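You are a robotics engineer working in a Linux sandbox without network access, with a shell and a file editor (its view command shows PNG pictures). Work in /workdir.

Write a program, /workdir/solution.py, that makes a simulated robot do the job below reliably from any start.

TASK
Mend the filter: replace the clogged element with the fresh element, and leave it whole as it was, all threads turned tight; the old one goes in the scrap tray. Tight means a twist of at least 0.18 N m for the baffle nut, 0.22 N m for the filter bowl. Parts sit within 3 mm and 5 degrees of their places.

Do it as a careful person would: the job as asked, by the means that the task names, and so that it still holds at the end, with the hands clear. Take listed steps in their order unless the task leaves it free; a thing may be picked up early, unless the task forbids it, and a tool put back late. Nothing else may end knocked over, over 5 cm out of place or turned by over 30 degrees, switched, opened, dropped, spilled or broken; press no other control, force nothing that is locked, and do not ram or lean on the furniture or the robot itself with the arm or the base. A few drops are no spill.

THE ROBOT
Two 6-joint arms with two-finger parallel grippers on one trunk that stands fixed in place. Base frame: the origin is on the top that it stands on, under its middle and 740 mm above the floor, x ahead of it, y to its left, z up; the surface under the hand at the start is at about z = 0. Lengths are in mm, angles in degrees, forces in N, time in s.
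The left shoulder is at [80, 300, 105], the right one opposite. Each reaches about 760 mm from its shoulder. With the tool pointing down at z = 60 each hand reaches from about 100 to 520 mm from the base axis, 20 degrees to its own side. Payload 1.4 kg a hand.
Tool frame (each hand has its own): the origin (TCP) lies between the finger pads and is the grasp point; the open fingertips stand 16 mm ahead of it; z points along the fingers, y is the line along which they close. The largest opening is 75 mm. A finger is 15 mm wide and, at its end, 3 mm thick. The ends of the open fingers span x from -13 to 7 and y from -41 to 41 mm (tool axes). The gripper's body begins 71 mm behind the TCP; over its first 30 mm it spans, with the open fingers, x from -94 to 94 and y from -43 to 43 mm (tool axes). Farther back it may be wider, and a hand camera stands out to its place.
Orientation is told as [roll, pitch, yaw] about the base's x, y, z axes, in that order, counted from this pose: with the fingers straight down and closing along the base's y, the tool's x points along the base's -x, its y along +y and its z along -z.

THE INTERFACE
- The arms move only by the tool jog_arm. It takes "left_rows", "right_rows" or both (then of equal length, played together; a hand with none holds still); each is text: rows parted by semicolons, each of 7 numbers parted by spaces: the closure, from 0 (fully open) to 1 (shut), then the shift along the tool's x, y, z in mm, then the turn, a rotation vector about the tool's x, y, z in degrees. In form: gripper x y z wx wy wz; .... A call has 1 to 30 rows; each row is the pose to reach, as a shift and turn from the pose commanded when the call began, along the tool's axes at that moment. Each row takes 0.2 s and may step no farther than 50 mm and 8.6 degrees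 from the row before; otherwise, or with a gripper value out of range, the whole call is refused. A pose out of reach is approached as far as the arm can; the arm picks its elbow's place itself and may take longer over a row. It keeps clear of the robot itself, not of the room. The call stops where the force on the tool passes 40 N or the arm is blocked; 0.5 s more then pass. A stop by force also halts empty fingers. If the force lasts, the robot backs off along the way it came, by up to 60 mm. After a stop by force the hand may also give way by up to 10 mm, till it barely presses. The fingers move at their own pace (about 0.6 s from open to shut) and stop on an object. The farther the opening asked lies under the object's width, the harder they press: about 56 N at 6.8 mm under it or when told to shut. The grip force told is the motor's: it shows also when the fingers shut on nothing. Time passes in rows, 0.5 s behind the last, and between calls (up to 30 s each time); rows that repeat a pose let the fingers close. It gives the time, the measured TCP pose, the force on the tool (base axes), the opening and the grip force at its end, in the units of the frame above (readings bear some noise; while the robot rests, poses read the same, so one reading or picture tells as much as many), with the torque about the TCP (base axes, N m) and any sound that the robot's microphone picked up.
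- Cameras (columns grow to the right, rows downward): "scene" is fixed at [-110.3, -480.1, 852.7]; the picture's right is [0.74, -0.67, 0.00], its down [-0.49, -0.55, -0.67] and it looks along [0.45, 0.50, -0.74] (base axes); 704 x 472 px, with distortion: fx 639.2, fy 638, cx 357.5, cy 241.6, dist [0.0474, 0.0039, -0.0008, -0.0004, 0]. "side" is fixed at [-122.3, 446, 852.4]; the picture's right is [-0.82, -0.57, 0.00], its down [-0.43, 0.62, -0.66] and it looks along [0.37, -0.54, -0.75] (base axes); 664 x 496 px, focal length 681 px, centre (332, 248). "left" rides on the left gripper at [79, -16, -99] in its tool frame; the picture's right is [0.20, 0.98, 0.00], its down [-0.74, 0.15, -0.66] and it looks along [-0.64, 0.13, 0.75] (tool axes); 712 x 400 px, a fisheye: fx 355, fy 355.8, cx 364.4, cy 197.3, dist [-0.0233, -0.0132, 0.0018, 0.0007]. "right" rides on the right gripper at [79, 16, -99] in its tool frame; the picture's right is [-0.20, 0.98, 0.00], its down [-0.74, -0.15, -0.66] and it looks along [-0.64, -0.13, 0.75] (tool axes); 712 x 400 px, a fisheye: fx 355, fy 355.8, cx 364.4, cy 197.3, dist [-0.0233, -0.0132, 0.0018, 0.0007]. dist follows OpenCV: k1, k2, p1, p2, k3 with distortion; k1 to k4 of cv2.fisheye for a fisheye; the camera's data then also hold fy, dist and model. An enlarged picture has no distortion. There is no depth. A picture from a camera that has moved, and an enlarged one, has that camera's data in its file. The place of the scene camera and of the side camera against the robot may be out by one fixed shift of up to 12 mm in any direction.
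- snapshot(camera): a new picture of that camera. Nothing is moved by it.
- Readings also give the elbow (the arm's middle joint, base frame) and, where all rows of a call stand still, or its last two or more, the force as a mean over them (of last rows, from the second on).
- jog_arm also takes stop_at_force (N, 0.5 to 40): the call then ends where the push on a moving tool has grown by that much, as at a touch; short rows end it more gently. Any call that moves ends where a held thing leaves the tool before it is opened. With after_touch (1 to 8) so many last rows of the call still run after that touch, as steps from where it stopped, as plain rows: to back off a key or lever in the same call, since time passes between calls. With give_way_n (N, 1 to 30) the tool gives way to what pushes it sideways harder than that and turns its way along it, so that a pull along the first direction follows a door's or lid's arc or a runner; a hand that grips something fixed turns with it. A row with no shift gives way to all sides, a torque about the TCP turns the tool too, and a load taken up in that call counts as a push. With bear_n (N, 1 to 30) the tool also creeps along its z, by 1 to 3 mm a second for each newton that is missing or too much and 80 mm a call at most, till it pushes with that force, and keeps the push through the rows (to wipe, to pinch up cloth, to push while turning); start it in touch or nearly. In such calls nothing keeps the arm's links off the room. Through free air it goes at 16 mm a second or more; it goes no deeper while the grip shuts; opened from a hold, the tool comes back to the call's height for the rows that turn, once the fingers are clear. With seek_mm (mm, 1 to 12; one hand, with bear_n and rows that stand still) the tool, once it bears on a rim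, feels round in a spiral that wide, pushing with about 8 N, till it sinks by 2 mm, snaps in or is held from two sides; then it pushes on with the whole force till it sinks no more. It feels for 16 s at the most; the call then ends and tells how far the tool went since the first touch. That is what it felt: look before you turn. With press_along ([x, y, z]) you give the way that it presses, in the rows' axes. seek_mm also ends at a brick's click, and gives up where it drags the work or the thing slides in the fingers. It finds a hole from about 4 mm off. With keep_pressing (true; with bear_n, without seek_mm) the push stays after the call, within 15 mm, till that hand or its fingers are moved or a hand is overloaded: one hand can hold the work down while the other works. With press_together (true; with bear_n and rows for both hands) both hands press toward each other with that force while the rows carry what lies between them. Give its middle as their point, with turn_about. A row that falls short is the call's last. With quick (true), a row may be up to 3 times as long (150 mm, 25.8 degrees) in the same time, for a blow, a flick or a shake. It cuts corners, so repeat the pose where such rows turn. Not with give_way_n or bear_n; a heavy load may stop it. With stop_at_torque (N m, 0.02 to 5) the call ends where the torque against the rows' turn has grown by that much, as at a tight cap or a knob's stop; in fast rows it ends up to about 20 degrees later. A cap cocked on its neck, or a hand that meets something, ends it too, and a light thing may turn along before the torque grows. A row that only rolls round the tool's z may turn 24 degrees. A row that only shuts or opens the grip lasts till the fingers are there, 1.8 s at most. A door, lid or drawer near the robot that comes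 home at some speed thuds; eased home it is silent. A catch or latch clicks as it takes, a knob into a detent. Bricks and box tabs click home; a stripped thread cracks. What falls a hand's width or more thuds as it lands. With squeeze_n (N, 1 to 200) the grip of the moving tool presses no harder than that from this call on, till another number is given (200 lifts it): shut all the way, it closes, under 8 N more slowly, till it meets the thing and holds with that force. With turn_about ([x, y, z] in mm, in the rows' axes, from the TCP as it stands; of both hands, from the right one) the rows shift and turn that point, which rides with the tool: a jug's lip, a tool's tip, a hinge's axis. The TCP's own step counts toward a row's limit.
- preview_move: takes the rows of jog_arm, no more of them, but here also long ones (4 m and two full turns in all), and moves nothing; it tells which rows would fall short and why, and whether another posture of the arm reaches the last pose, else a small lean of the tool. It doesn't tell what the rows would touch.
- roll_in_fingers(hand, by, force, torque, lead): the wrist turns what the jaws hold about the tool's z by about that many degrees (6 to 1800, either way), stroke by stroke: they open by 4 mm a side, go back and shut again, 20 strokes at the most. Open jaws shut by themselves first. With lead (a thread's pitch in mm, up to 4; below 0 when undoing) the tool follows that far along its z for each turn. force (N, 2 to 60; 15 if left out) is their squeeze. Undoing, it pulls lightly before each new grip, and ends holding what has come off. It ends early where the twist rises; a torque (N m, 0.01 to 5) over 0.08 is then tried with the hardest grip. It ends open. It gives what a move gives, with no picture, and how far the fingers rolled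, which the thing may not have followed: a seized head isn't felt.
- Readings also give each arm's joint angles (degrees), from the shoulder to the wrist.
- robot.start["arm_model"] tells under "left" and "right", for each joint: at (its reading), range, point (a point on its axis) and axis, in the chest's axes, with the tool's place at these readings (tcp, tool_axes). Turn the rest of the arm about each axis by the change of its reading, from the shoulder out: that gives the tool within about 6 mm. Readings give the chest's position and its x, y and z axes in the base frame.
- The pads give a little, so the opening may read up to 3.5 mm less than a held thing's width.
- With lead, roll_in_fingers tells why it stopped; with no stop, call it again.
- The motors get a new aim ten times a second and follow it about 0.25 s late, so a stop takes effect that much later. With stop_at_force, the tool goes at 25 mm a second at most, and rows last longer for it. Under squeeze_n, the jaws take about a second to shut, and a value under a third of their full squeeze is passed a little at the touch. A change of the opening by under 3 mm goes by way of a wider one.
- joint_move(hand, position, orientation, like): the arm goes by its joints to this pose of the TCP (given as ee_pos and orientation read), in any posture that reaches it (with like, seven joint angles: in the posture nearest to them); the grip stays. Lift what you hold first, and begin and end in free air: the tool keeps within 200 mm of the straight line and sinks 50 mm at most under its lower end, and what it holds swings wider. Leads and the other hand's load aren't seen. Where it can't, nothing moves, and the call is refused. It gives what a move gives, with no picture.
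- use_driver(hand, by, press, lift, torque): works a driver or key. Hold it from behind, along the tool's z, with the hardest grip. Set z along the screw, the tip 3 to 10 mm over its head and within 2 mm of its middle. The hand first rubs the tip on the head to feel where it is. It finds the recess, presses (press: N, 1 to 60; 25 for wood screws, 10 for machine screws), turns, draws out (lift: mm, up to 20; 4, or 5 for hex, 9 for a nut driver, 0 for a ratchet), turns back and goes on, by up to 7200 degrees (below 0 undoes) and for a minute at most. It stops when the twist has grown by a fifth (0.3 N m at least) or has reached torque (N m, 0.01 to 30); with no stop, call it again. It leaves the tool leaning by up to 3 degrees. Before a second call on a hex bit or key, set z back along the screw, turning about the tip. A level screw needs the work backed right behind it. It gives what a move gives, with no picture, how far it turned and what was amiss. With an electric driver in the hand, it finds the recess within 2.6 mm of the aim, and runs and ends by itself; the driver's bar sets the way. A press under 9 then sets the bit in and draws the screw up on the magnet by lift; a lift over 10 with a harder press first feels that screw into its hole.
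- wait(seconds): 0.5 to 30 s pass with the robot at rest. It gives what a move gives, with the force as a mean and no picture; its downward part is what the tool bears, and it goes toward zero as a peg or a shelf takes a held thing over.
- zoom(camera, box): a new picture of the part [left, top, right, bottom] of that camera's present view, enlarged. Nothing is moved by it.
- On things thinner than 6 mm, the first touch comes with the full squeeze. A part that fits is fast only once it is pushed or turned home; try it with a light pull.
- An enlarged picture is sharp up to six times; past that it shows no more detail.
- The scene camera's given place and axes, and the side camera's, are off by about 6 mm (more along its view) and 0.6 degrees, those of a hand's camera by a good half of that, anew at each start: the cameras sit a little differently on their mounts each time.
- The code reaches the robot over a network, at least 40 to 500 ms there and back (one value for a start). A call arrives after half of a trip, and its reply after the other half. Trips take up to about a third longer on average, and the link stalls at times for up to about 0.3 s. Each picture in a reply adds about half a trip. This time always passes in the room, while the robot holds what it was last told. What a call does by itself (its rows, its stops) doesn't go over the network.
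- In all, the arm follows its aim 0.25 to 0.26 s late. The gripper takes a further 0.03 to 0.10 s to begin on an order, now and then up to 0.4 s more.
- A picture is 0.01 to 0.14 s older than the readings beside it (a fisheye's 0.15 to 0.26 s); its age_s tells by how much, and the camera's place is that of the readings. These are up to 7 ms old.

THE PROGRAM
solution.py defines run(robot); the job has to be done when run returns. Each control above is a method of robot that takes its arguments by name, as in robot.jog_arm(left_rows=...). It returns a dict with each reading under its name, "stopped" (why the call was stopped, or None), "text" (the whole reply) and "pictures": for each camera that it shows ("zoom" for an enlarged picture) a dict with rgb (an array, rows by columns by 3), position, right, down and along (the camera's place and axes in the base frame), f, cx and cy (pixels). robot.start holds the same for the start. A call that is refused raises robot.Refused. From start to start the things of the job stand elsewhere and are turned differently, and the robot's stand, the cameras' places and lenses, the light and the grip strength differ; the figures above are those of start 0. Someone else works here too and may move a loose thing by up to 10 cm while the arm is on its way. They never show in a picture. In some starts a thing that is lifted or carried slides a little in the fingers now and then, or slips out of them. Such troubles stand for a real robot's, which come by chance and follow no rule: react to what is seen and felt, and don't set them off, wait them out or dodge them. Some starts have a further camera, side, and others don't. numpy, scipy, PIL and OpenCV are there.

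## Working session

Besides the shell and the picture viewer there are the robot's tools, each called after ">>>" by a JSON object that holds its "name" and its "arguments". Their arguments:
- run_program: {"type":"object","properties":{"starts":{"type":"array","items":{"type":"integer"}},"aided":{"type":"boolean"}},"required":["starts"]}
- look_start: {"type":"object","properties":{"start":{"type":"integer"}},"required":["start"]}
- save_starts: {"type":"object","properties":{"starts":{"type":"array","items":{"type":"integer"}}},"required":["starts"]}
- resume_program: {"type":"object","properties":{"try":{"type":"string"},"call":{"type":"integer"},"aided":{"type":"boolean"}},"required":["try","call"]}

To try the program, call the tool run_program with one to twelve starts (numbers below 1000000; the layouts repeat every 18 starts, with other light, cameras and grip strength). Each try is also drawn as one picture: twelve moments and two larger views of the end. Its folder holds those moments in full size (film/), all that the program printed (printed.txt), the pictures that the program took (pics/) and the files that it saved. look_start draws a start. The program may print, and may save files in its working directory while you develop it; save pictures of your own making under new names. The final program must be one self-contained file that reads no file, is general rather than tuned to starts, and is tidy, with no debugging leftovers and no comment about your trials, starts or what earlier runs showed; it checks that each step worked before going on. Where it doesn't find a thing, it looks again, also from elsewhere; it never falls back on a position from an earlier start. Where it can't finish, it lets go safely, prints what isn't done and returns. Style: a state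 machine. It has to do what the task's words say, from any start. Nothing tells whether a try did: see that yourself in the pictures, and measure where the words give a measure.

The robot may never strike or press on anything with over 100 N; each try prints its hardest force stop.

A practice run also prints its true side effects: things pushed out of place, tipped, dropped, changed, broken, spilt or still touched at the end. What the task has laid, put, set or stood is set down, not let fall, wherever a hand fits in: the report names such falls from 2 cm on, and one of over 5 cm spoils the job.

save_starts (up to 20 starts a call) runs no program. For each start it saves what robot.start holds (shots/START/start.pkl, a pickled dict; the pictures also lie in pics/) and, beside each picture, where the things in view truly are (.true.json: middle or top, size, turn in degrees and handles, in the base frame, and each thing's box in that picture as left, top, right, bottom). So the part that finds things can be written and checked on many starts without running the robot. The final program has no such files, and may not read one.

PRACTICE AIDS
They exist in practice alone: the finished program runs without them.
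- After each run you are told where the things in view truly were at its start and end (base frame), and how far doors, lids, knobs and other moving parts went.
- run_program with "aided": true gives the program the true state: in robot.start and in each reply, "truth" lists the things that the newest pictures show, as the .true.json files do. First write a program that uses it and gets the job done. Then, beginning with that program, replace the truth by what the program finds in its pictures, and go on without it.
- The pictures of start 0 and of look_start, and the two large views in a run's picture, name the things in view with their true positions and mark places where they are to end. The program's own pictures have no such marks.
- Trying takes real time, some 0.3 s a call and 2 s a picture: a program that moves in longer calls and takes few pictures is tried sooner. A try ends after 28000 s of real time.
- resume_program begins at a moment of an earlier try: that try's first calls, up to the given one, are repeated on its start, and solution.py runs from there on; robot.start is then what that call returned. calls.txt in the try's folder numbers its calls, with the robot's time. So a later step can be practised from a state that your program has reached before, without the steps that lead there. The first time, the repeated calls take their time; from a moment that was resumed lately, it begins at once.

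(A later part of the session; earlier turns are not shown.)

View /workdir/pics/a.png

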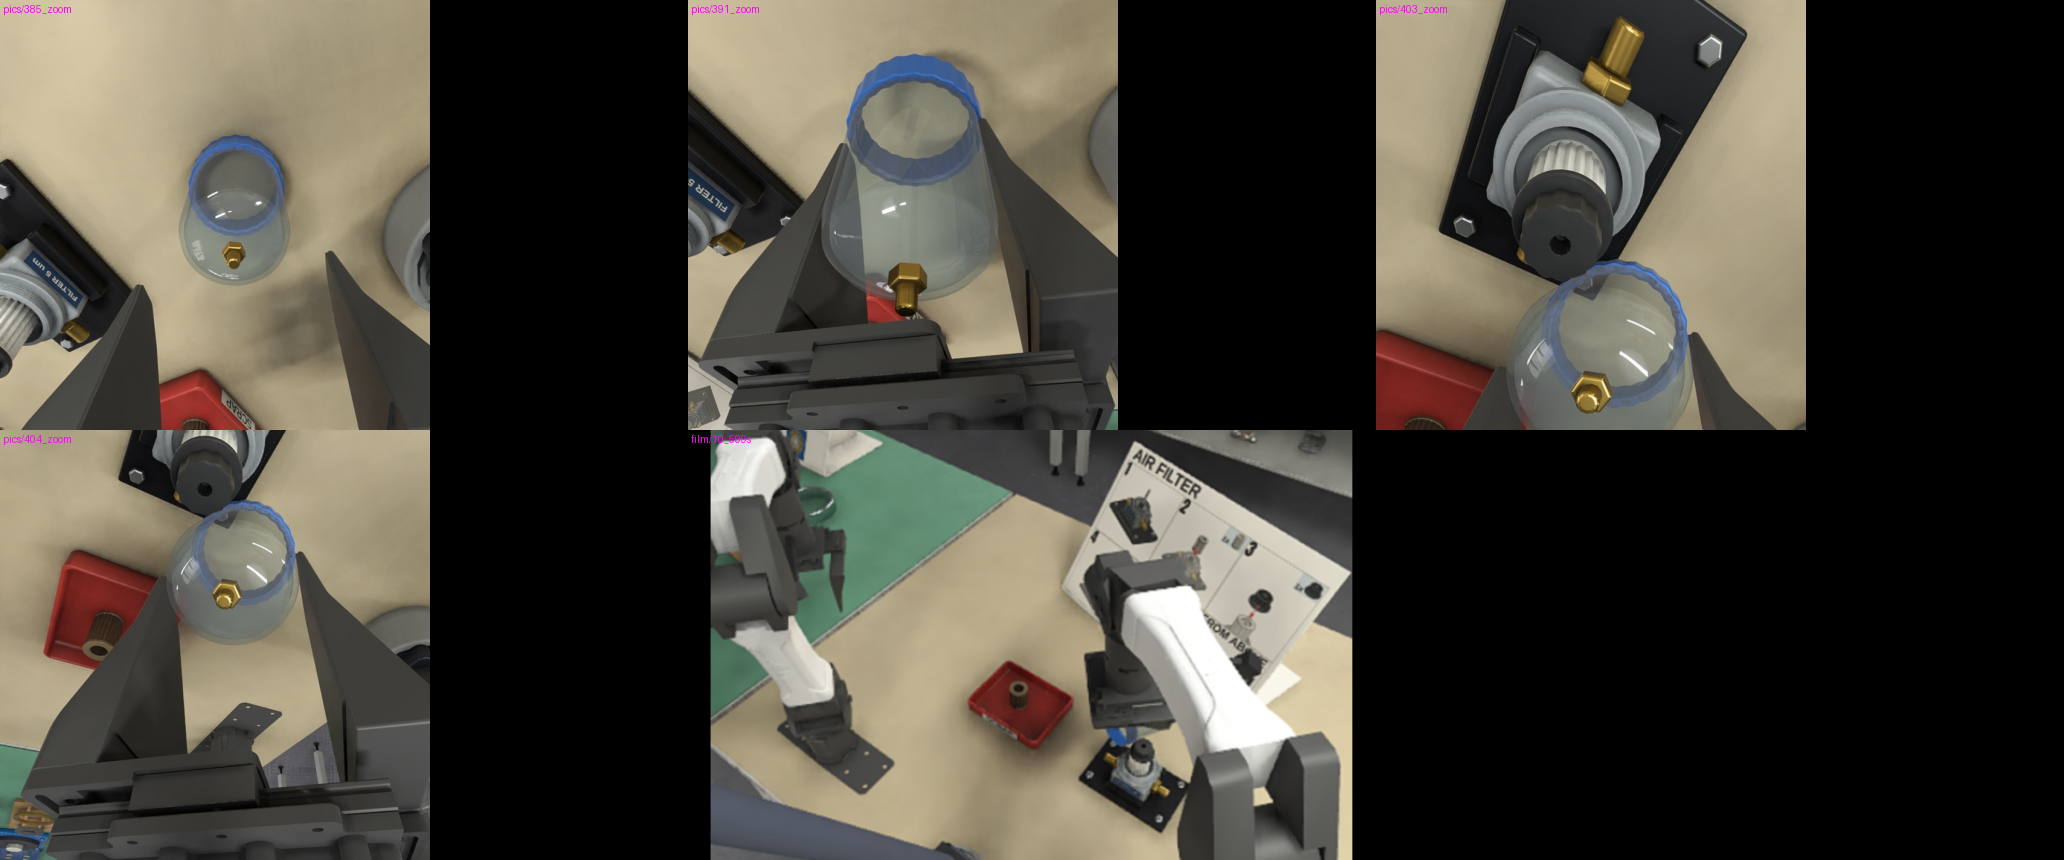

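```bash
cd /workdir; md5sum solution.py; ls dev dev/src; wc -l dev/src/*
```

```text
cccde60073011368a39cdd6a3de2efd7  solution.py
dev:
b1.py
b2.py
b3.py
build.sh
bundle.py
core.py
core_dbg.py
core_old.py
dbg.py
e1.py
e10.py
e11.py
e12.py
e13.py
e14.py
e15.py
e16.py
e17.py
e2.py
e3.py
e4.py
e5.py
e6.py
e7.py
e8.py
e9.py
ed.py
fing.py
fit.py
fits5.pkl
geo_views.pkl
kin.py
lay.py
lg.sh
lib0.py
lib1.py
m0.txt
m1.txt
m2.txt
mk.sh
mock.py
mont.py
o2.txt
off.py
ov.py
p1.py
p2.py
p3.py
p4.py
p5.py
p6.py
rep.py
res251.py
scan.sh
shape.py
sl.sh
src
src_025
src_028
src_030
src_033
src_035
src_037
src_041
src_044
t1.py
t10.py
t11.py
t12.py
t13.py
t14.py
t2.py
t20.py
t21.py
t22.py
t23.py
t24.py
t25.py
t26.py
t3.py
t30.py
t31.py
t32.py
t33.py
t34.py
t35.py
t36.py
t37.py
t38.py
t39.py
t4.py
t40.py
t41.py
t42.py
t43.py
t44.py
t45.py
t46.py
t47.py
t48.py
t49.py
t5.py
t50.py
t51.py
t52.py
t53.py
t54.py
t55.py
t56.py
t57.py
t58.py
t59.py
t6.py
t60.py
t61.py
t62.py
t63.py
t7.py
t8.py
t9.py
trace.py
tru.py
undo.py
vis.py
x1.py
x2.py
x3.py

dev/src:
01_geometry.py
02_vision.py
03_things.py
04_arm.py
05_scene.py
06_job.py
  151 dev/src/01_geometry.py
  232 dev/src/02_vision.py
  218 dev/src/03_things.py
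  308 dev/src/04_arm.py
  347 dev/src/05_scene.py
  586 dev/src/06_job.py
 1842 total
```

```bash
cd /workdir/dev/src; cat 01_geometry.py 02_*.py
```

```text
"""Replace the clogged element of an air filter with the fresh one.

Bowl and baffle nut are unscrewed and set aside, the clogged element goes in the scrap tray,
the fresh one onto the stem, and nut and bowl are screwed back on to a measured torque.
The joint readings are too coarse for this, so each hand learns its own errors from pictures
of the filter. Lengths are in mm, angles in degrees, and poses are 4 x 4 matrices.
"""
import re
from collections import Counter, defaultdict, namedtuple
from dataclasses import dataclass
from enum import Enum
from functools import partial
from itertools import combinations, product

import cv2
import numpy as np
from scipy.ndimage import map_coordinates, maximum_filter
from scipy.spatial.transform import Rotation

X, Y, Z = np.eye(3)
FINGERS_DOWN = np.diag([-1.0, 1.0, -1.0])
FULL_OPENING = 75.0
FINGERTIP = 16.0
PAD = 10.0  # how far ahead of the TCP the pads bear


class Setback(Exception):
    """A step did not work; it may work when tried again."""


class NoWay(Setback):
    """No hand can get to where it is needed."""


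class Obstacle(Setback):
    """A hand has met something where nothing was thought to be."""


# ---------------------------------------------------------------- geometry

def unit(v):
    return v / np.maximum(np.linalg.norm(v, axis=-1, keepdims=True), 1e-9)


def heading(degrees):
    """Level unit vectors that point the given ways."""
    a = np.radians(degrees)
    return np.stack([np.cos(a), np.sin(a), np.zeros_like(a)], -1)


def bearing(v):
    return np.degrees(np.arctan2(v[..., 1], v[..., 0]))


def wrapped(degrees):
    return (degrees + 180) % 360 - 180


def rotation(turn):
    """Rotation matrices from rotation vectors."""
    turn = np.asarray(turn, float)
    return Rotation.from_rotvec(np.radians(turn).reshape(-1, 3)).as_matrix().reshape(turn.shape + (3,))


def turn_of(matrix):
    """Rotation vectors of rotation matrices or poses."""
    turn = Rotation.from_matrix(matrix[..., :3, :3].reshape(-1, 3, 3)).as_rotvec()
    return np.degrees(turn).reshape(matrix.shape[:-2] + (3,))


def pose(position=(0, 0, 0), axes=np.eye(3)):
    position = np.asarray(position, float)
    out = np.zeros(np.broadcast_shapes(position.shape[:-1], axes.shape[:-2]) + (4, 4))
    out[..., :3, :3], out[..., :3, 3], out[..., 3, 3] = axes, position, 1
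    return out


def upright(position, yaw=0.0):
    return pose(position, rotation(np.multiply.outer(yaw, Z)))


def tool_pose(position, yaw, tilt=0.0):
    """The tool with its camera looking toward yaw and its fingers leaning that way by tilt."""
    return upright(position, yaw) @ pose(axes=rotation(-tilt * Y) @ FINGERS_DOWN)


def yaw_of(tool):
    return bearing(tool[..., :3, 1]) - 90


def tilt_of(tool):
    return np.degrees(np.arctan2(tool[:3, 2] @ heading(yaw_of(tool)), -tool[2, 2]))


def raised(frame, height):
    return pose(np.multiply.outer(height, Z)) @ frame


def apply(frame, points):
    """Points given in a frame (or in each of many), told in the frame's parent."""
    return np.asarray(points, float) @ frame[..., :3, :3].swapaxes(-1, -2) + frame[..., None, :3, 3]


def local(frame, points):
    """Points told in a frame's own axes."""
    return (points - frame[:3, 3]) @ frame[:3, :3]


def displacement(change, pivot):
    """The rigid motion that shifts a pivot by change[:3] and turns about it by change[3:]."""
    change = np.asarray(change, float)
    return pose(pivot + change[..., :3], rotation(change[..., 3:])) @ pose(-np.asarray(pivot, float))


def difference(to, start):
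    """Shift and turn, in the parent's axes, from one pose to another."""
    return np.concatenate([to[..., :3, 3] - start[..., :3, 3], turn_of(to @ np.linalg.inv(start))], -1)


def slant(frame):
    """The angle between a frame's z axis and the vertical."""
    return np.degrees(np.arccos(np.clip(frame[2, 2], -1, 1)))


def grid(*axes):
    return np.array(list(product(*axes)), float)


def span(reach, step):
    return np.arange(-round(reach / step), round(reach / step) + 1) * step


def cylinder(radius, low, high):
    """The signed distance function of an upright cylinder."""
    def distance(p):
        return outside(np.hypot(p[..., 0], p[..., 1]) - radius, np.maximum(low - p[..., 2], p[..., 2] - high))
    return distance


def block(half_x, half_y, low, high):
    """The signed distance function of an upright block."""
    def distance(p):
        return outside(outside(np.abs(p[..., 0]) - half_x, np.abs(p[..., 1]) - half_y),
                       np.maximum(low - p[..., 2], p[..., 2] - high))
    return distance


def outside(a, b):
    return np.hypot(np.maximum(a, 0), np.maximum(b, 0)) + np.minimum(np.maximum(a, b), 0)


# ---------------------------------------------------------------- pictures

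DARK, BRIGHT, PALE, WHITE, BLUE, BRASS, GOLD, RED, EITHER = range(9)
TABLE_COLOUR = np.array([180.0, 160.0, 126.0])
REACHES = (4.0, 2.5, 1.6, 1.0, 0.8)  # how far from where it is expected an edge is sought, round by round
AREA_STEP = 3.0
WORK_AREA = np.stack(np.meshgrid(np.arange(-20, 560, AREA_STEP), span(480, AREA_STEP), 0.0), -1)[:, :, 0]

Fit = namedtuple("Fit", "frame change spread quality count")


def ramp(values, none, full):
    return np.clip((values - none) / (full - none), 0, 1)


def camera_frame(picture):
    axes = np.array([picture["right"], picture["down"], picture["along"]], float).T
    return pose(picture["position"], Rotation.from_matrix(axes).as_matrix())


class View:
    """A picture with the place and lens of its camera, split into one layer for each kind of surface."""

    def __init__(self, picture, frame, gain=None):
        self.frame = frame
        self.size = np.array(picture["rgb"].shape[1::-1])
        self.focal = np.array([picture["f"], picture.get("fy", picture["f"])], float)
        self.centre = np.array([picture["cx"], picture["cy"]], float)
        self.fisheye = picture.get("model") == "fisheye"
        self.distortion = np.array(picture.get("dist", np.zeros(5)), float)
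        self.gain = self.white_balance(picture["rgb"]) if gain is None else gain
        rgb = cv2.GaussianBlur((picture["rgb"] * self.gain).astype(np.float32), (0, 0), 0.8)
        red, green, blue = rgb.transpose(2, 0, 1)
        level = rgb.mean(2)
        light = np.sqrt(level / 255)
        warmth, redness = (red - blue) / (level + 25), (red - green) / (level + 25)
        self.stains = {"white": ramp(warmth, 0.28, 0.15) * ramp(light, 0.45, 0.55),
                       "black": ramp(light, 0.6, 0.48),
                       "brown": ramp(light, 0.68, 0.56) * ramp(warmth, 0.15, 0.3) * ramp(redness, 0.65, 0.5),
                       "blue": ramp(warmth, -0.1, -0.3),
                       "red": ramp(redness, 0.35, 0.55)}
        self.layers = np.stack([-light, np.sqrt(blue / 255), -np.clip(warmth, 0.05, 0.4),
                                0.3 * ramp(warmth, 0.35, 0.05) * ramp(light, 0.3, 0.65),
                                0.6 * np.clip(-warmth, -0.2, 0.55), np.clip(red - blue, 10, 60) / 150,
                                0.5 * np.clip(warmth, 0.33, 0.75), 0.4 * np.clip(redness, 0.25, 0.9), light])

    @property
    def eye(self):
        return self.frame[:3, 3]

    def white_balance(self, rgb):
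        """The gains that give the table, the commonest surface in front of the robot, its usual colour."""
        pixels = grid(*(range(0, size, 4) for size in self.size)).astype(int)
        places = self.on_level(pixels, 0)
        pixels = pixels[self.shows(pixels) & (np.abs(places - 230 * X) < [160, 420, np.inf]).all(1)]
        colours = cv2.blur(rgb, (5, 5))[pixels[:, 1], pixels[:, 0]].astype(float)
        colours = colours[(colours.min(1) > 35) & (colours.max(1) < 250)]
        if len(colours) < 100:
            return np.ones(3)
        tints = np.log(colours[:, [0, 2]] / colours[:, [1]])
        centre = np.median(tints[np.argsort(tints @ [-1, 1])[:len(tints) * 2 // 3]], 0)
        for _ in range(3):
            weights = np.exp(-0.5 * ((tints - centre) ** 2).sum(1) / 0.05 ** 2) + 1e-12
            centre = weights @ tints / weights.sum()
        return TABLE_COLOUR / (weights @ colours / weights.sum())

    def project(self, points):
        rays, k = local(self.frame, points), self.distortion
        if self.fisheye:
            off_axis = np.maximum(np.hypot(rays[..., 0], rays[..., 1]), 1e-9)
            angle = np.arctan2(off_axis, rays[..., 2])
            bent = np.where(angle < 1.3, angle * np.polyval([*k[::-1], 1], angle ** 2), angle)
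            flat = rays[..., :2] * (bent / off_axis)[..., None]
        else:
            flat = rays[..., :2] / np.maximum(rays[..., 2:], 1e-3)
            squared = np.minimum((flat ** 2).sum(-1, keepdims=True), 1.0)
            flat = flat * (1 + squared * (k[0] + squared * k[1]))
        return flat * self.focal + self.centre

    def on_level(self, pixels, height):
        """Where the rays through pixels meet a level plane."""
        lens = np.array([[self.focal[0], 0, self.centre[0]], [0, self.focal[1], self.centre[1]], [0, 0, 1]])
        undistort = cv2.fisheye.undistortPoints if self.fisheye else cv2.undistortPoints
        flat = undistort(np.asarray(pixels, float).reshape(-1, 1, 2), lens, self.distortion)[:, 0]
        rays = np.c_[flat, np.ones(len(flat))] @ self.frame[:3, :3].T
        return self.eye + rays * (height - self.eye[2]) / np.minimum(rays[:, 2:], -1e-3)

    def at_height(self, points, height):
        """Where the rays through points meet a level plane."""
        rays = points - self.eye
        return self.eye + rays * (height - self.eye[2]) / rays[..., 2:]

    def shows(self, pixels):
        inside = ((pixels > 3) & (pixels < self.size - 4)).all(-1)
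        return inside & (np.linalg.norm(pixels - self.centre, axis=-1) < 335) if self.fisheye else inside

    def pixels_per_mm(self, point):
        return self.focal[0] / np.linalg.norm(point - self.eye)

    def blobs(self, colour, height, radius):
        """Places on the table over which a patch of a colour and size seems to lie, the clearest first."""
        spots = WORK_AREA + height * Z
        pixels = self.project(spots).astype(np.float32)
        plan = cv2.remap(self.stains[colour], pixels, None, cv2.INTER_LINEAR) * self.shows(pixels)
        blur = 0.7 * radius / AREA_STEP
        clearness = cv2.GaussianBlur(plan, (0, 0), blur) - cv2.GaussianBlur(plan, (0, 0), 2 * blur)
        peaks = (clearness == maximum_filter(clearness, int(2 * blur) + 1)) & (clearness > 0.08)
        return WORK_AREA[peaks][np.argsort(-clearness[peaks])]


# An edge sample is a row of ten numbers: its point, its direction, the way out of the surface
# that it bounds, and the layer in which that surface is brighter than what lies outside it.
# In the layer EITHER, either side may be the brighter one.

def edge_samples(points, along, outward, layer):
    shape = np.shape(points)
    return np.c_[points, np.broadcast_to(along, shape), np.broadcast_to(outward, shape), np.full(shape[0], layer)]


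def line(start, end, outward, layer, step=3.0):
    start, end = np.array(start, float), np.array(end, float)
    count = max(2, int(np.linalg.norm(end - start) / step))
    points = start + np.outer(np.arange(count) + 0.5, end - start) / count
    return edge_samples(points, unit(end - start), outward, layer)


def circle(radius, height, layer, facing=0.0):
    count = max(12, int(2.5 * radius))
    outward = heading(np.arange(count) * 360 / count)
    return edge_samples(radius * outward + height * Z, np.cross(Z, outward), outward + facing * Z, layer)


def flanks(radius, low, high, layer, eye):
    """The two straight sides of a cylinder as seen from a point."""
    aside = np.degrees(np.arccos(min(radius / max(np.hypot(*eye[:2]), 1e-6), 1)))
    return np.concatenate([line(radius * out + low * Z, radius * out + high * Z, out, layer, 2.5)
                           for out in heading(bearing(eye) + np.array([aside, -aside]))])


def end_rim(radius, height, facing, layer, eye):
    """The half of a cylinder's end that belongs to its outline as seen from a point."""
    rim = circle(radius, height, layer, facing)
    near = ((eye - rim[:, :3])[:, :2] * rim[:, :2]).sum(1) > 0
    return rim[near != ((eye[2] - height) * facing > 0)]


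def moved_edges(frame, edges):
    axes = frame[:3, :3].T
    return np.c_[apply(frame, edges[:, :3]), edges[:, 3:6] @ axes, edges[:, 6:9] @ axes, edges[:, 9]]


def unhidden(edges, eye, distance):
    """The edge samples that no solid, given by its signed distance function, hides from the eye."""
    toward = unit(eye - edges[:, :3])[:, None]
    rays = np.concatenate([edges[:, None, :3] + toward * np.r_[3:40:2.0, 40:160:4.0][:, None],
                           eye - toward * np.arange(50, 130, 4.0)[:, None]], 1)
    ahead = ((rays - edges[:, None, :3]) * toward).sum(-1) > 2
    return edges[((distance(rays) > -0.7) | ~ahead).all(1)]


def edges_in_picture(view, edges, motion=np.eye(4)):
    """The pixels of edge samples, and the outward normals there, after each of some motions."""
    pixels, along, outward = (view.project(apply(motion, edges[:, :3] + 0.2 * way))
                              for way in (0, edges[:, 3:6], edges[:, 6:9]))
    normals = unit(along - pixels)[..., ::-1] * [1, -1]
    return pixels, normals * np.sign((normals * (outward - pixels)).sum(-1, keepdims=True))


def contrasts(view, edges, motions, step):
    """The mean contrast that edge samples meet after each of some motions, which lie a step apart."""
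    blur = max(1.0, 0.6 * step * view.pixels_per_mm(edges[:, :3].mean(0)))
    used, layer = np.unique(edges[:, 9].astype(int), return_inverse=True)
    layers = np.stack([cv2.GaussianBlur(view.layers[i], (0, 0), blur) for i in used])
    pixels, normals = edges_in_picture(view, edges, motions)
    sides = [np.clip(np.rint(pixels + way * 1.3 * blur * normals), 0, view.size - 1).astype(int) for way in (-1, 1)]
    inner, outer = (layers[layer, side[..., 1], side[..., 0]] for side in sides)
    drop = np.where(edges[:, 9] == EITHER, np.abs(inner - outer) - 0.02, inner - outer)
    return (np.clip(drop, -0.1, 0.1) * view.shows(pixels)).mean(1)


def nearest_steps(view, layer, pixels, normals, reach):
    """How far along each normal the picture steps down, and by how much."""
    offsets = np.arange(-np.ceil(reach) - 1.5, np.ceil(reach) + 1.6, 0.5)
    profile = 0
    for aside in (-1, 0, 1):
        spots = (pixels + aside * normals[:, ::-1] * [-1, 1])[:, None] + normals[:, None] * offsets[:, None]
        where = [np.broadcast_to(layer[:, None], spots.shape[:2]), spots[..., 1], spots[..., 0]]
        profile = profile + map_coordinates(view.layers, where, order=1, mode="nearest") / 3
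    drop, offsets = profile[:, :-4] - profile[:, 4:], offsets[2:-2]
    drop[layer == EITHER] = np.abs(drop[layer == EITHER])
    peak = np.clip((drop * np.exp(-0.5 * (offsets / (1.2 * reach)) ** 2)).argmax(1), 1, len(offsets) - 2)
    before, at, after = (drop[np.arange(len(drop)), peak + i] for i in (-1, 0, 1))
    between = np.clip(0.5 * (before - after) / np.minimum(before - 2 * at + after, -1e-6), -1, 1)
    return offsets[peak] + 0.5 * between, at


def fit_edges(view, edges_at, frame, spread, pivot, guess=np.zeros(6), reaches=REACHES):
    """Displace a thing until its edges lie on those of the picture, sought ever nearer to them.

    edges_at(frame) gives the edges to be seen of the thing in a pose; spread is the covariance
    that its displacement about the pivot is thought to have. The result's quality is the share
    of the edge samples that were met.
    """
    change, belief = np.array(guess, float), np.linalg.inv(spread)
    nudges = np.r_[np.zeros((1, 6)), 0.01 * np.eye(6)]
    for reach_mm in reaches:
        motion = displacement(change, pivot)
        edges = edges_at(motion @ frame)
        edges = edges[view.shows(view.project(edges[:, :3]))]
        if len(edges) < 10:
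            return Fit(frame, change, spread, 0.0, 0)
        scale = view.pixels_per_mm(edges[:, :3].mean(0))
        reach = max(2.0, reach_mm * scale)
        pixels, normals = edges_in_picture(view, edges)
        offsets, strength = nearest_steps(view, edges[:, 9].astype(int), pixels, normals, reach)
        targets = pixels + normals * offsets[:, None]
        points = local(motion, edges[:, :3])
        tolerance, noise = max(0.8, reach / 2.2), np.hypot(1.5, 0.5 * scale)
        for _ in range(4):
            misses = ((view.project(apply(displacement(change + nudges, pivot), points)) - targets) * normals).sum(-1)
            slopes = (misses[1:] - misses[0]).T / 0.01
            weights = np.clip(strength / 0.05, 0, 1) / (1 + (misses[0] / tolerance) ** 2) ** 2 / noise ** 2
            information = slopes.T @ (slopes * weights[:, None]) + belief
            change = change - np.linalg.solve(information, slopes.T @ (weights * misses[0]) + belief @ change)
    met = (np.abs(misses[0]) < max(1.0, 0.55 * scale)) & (strength > 0.02 * min(1.0, 3 / scale))
    return Fit(displacement(change, pivot) @ frame, change, np.linalg.inv(information), met.mean(), int(met.sum()))


def spread_of(*deviations):
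    return np.diag(np.square(deviations))
```

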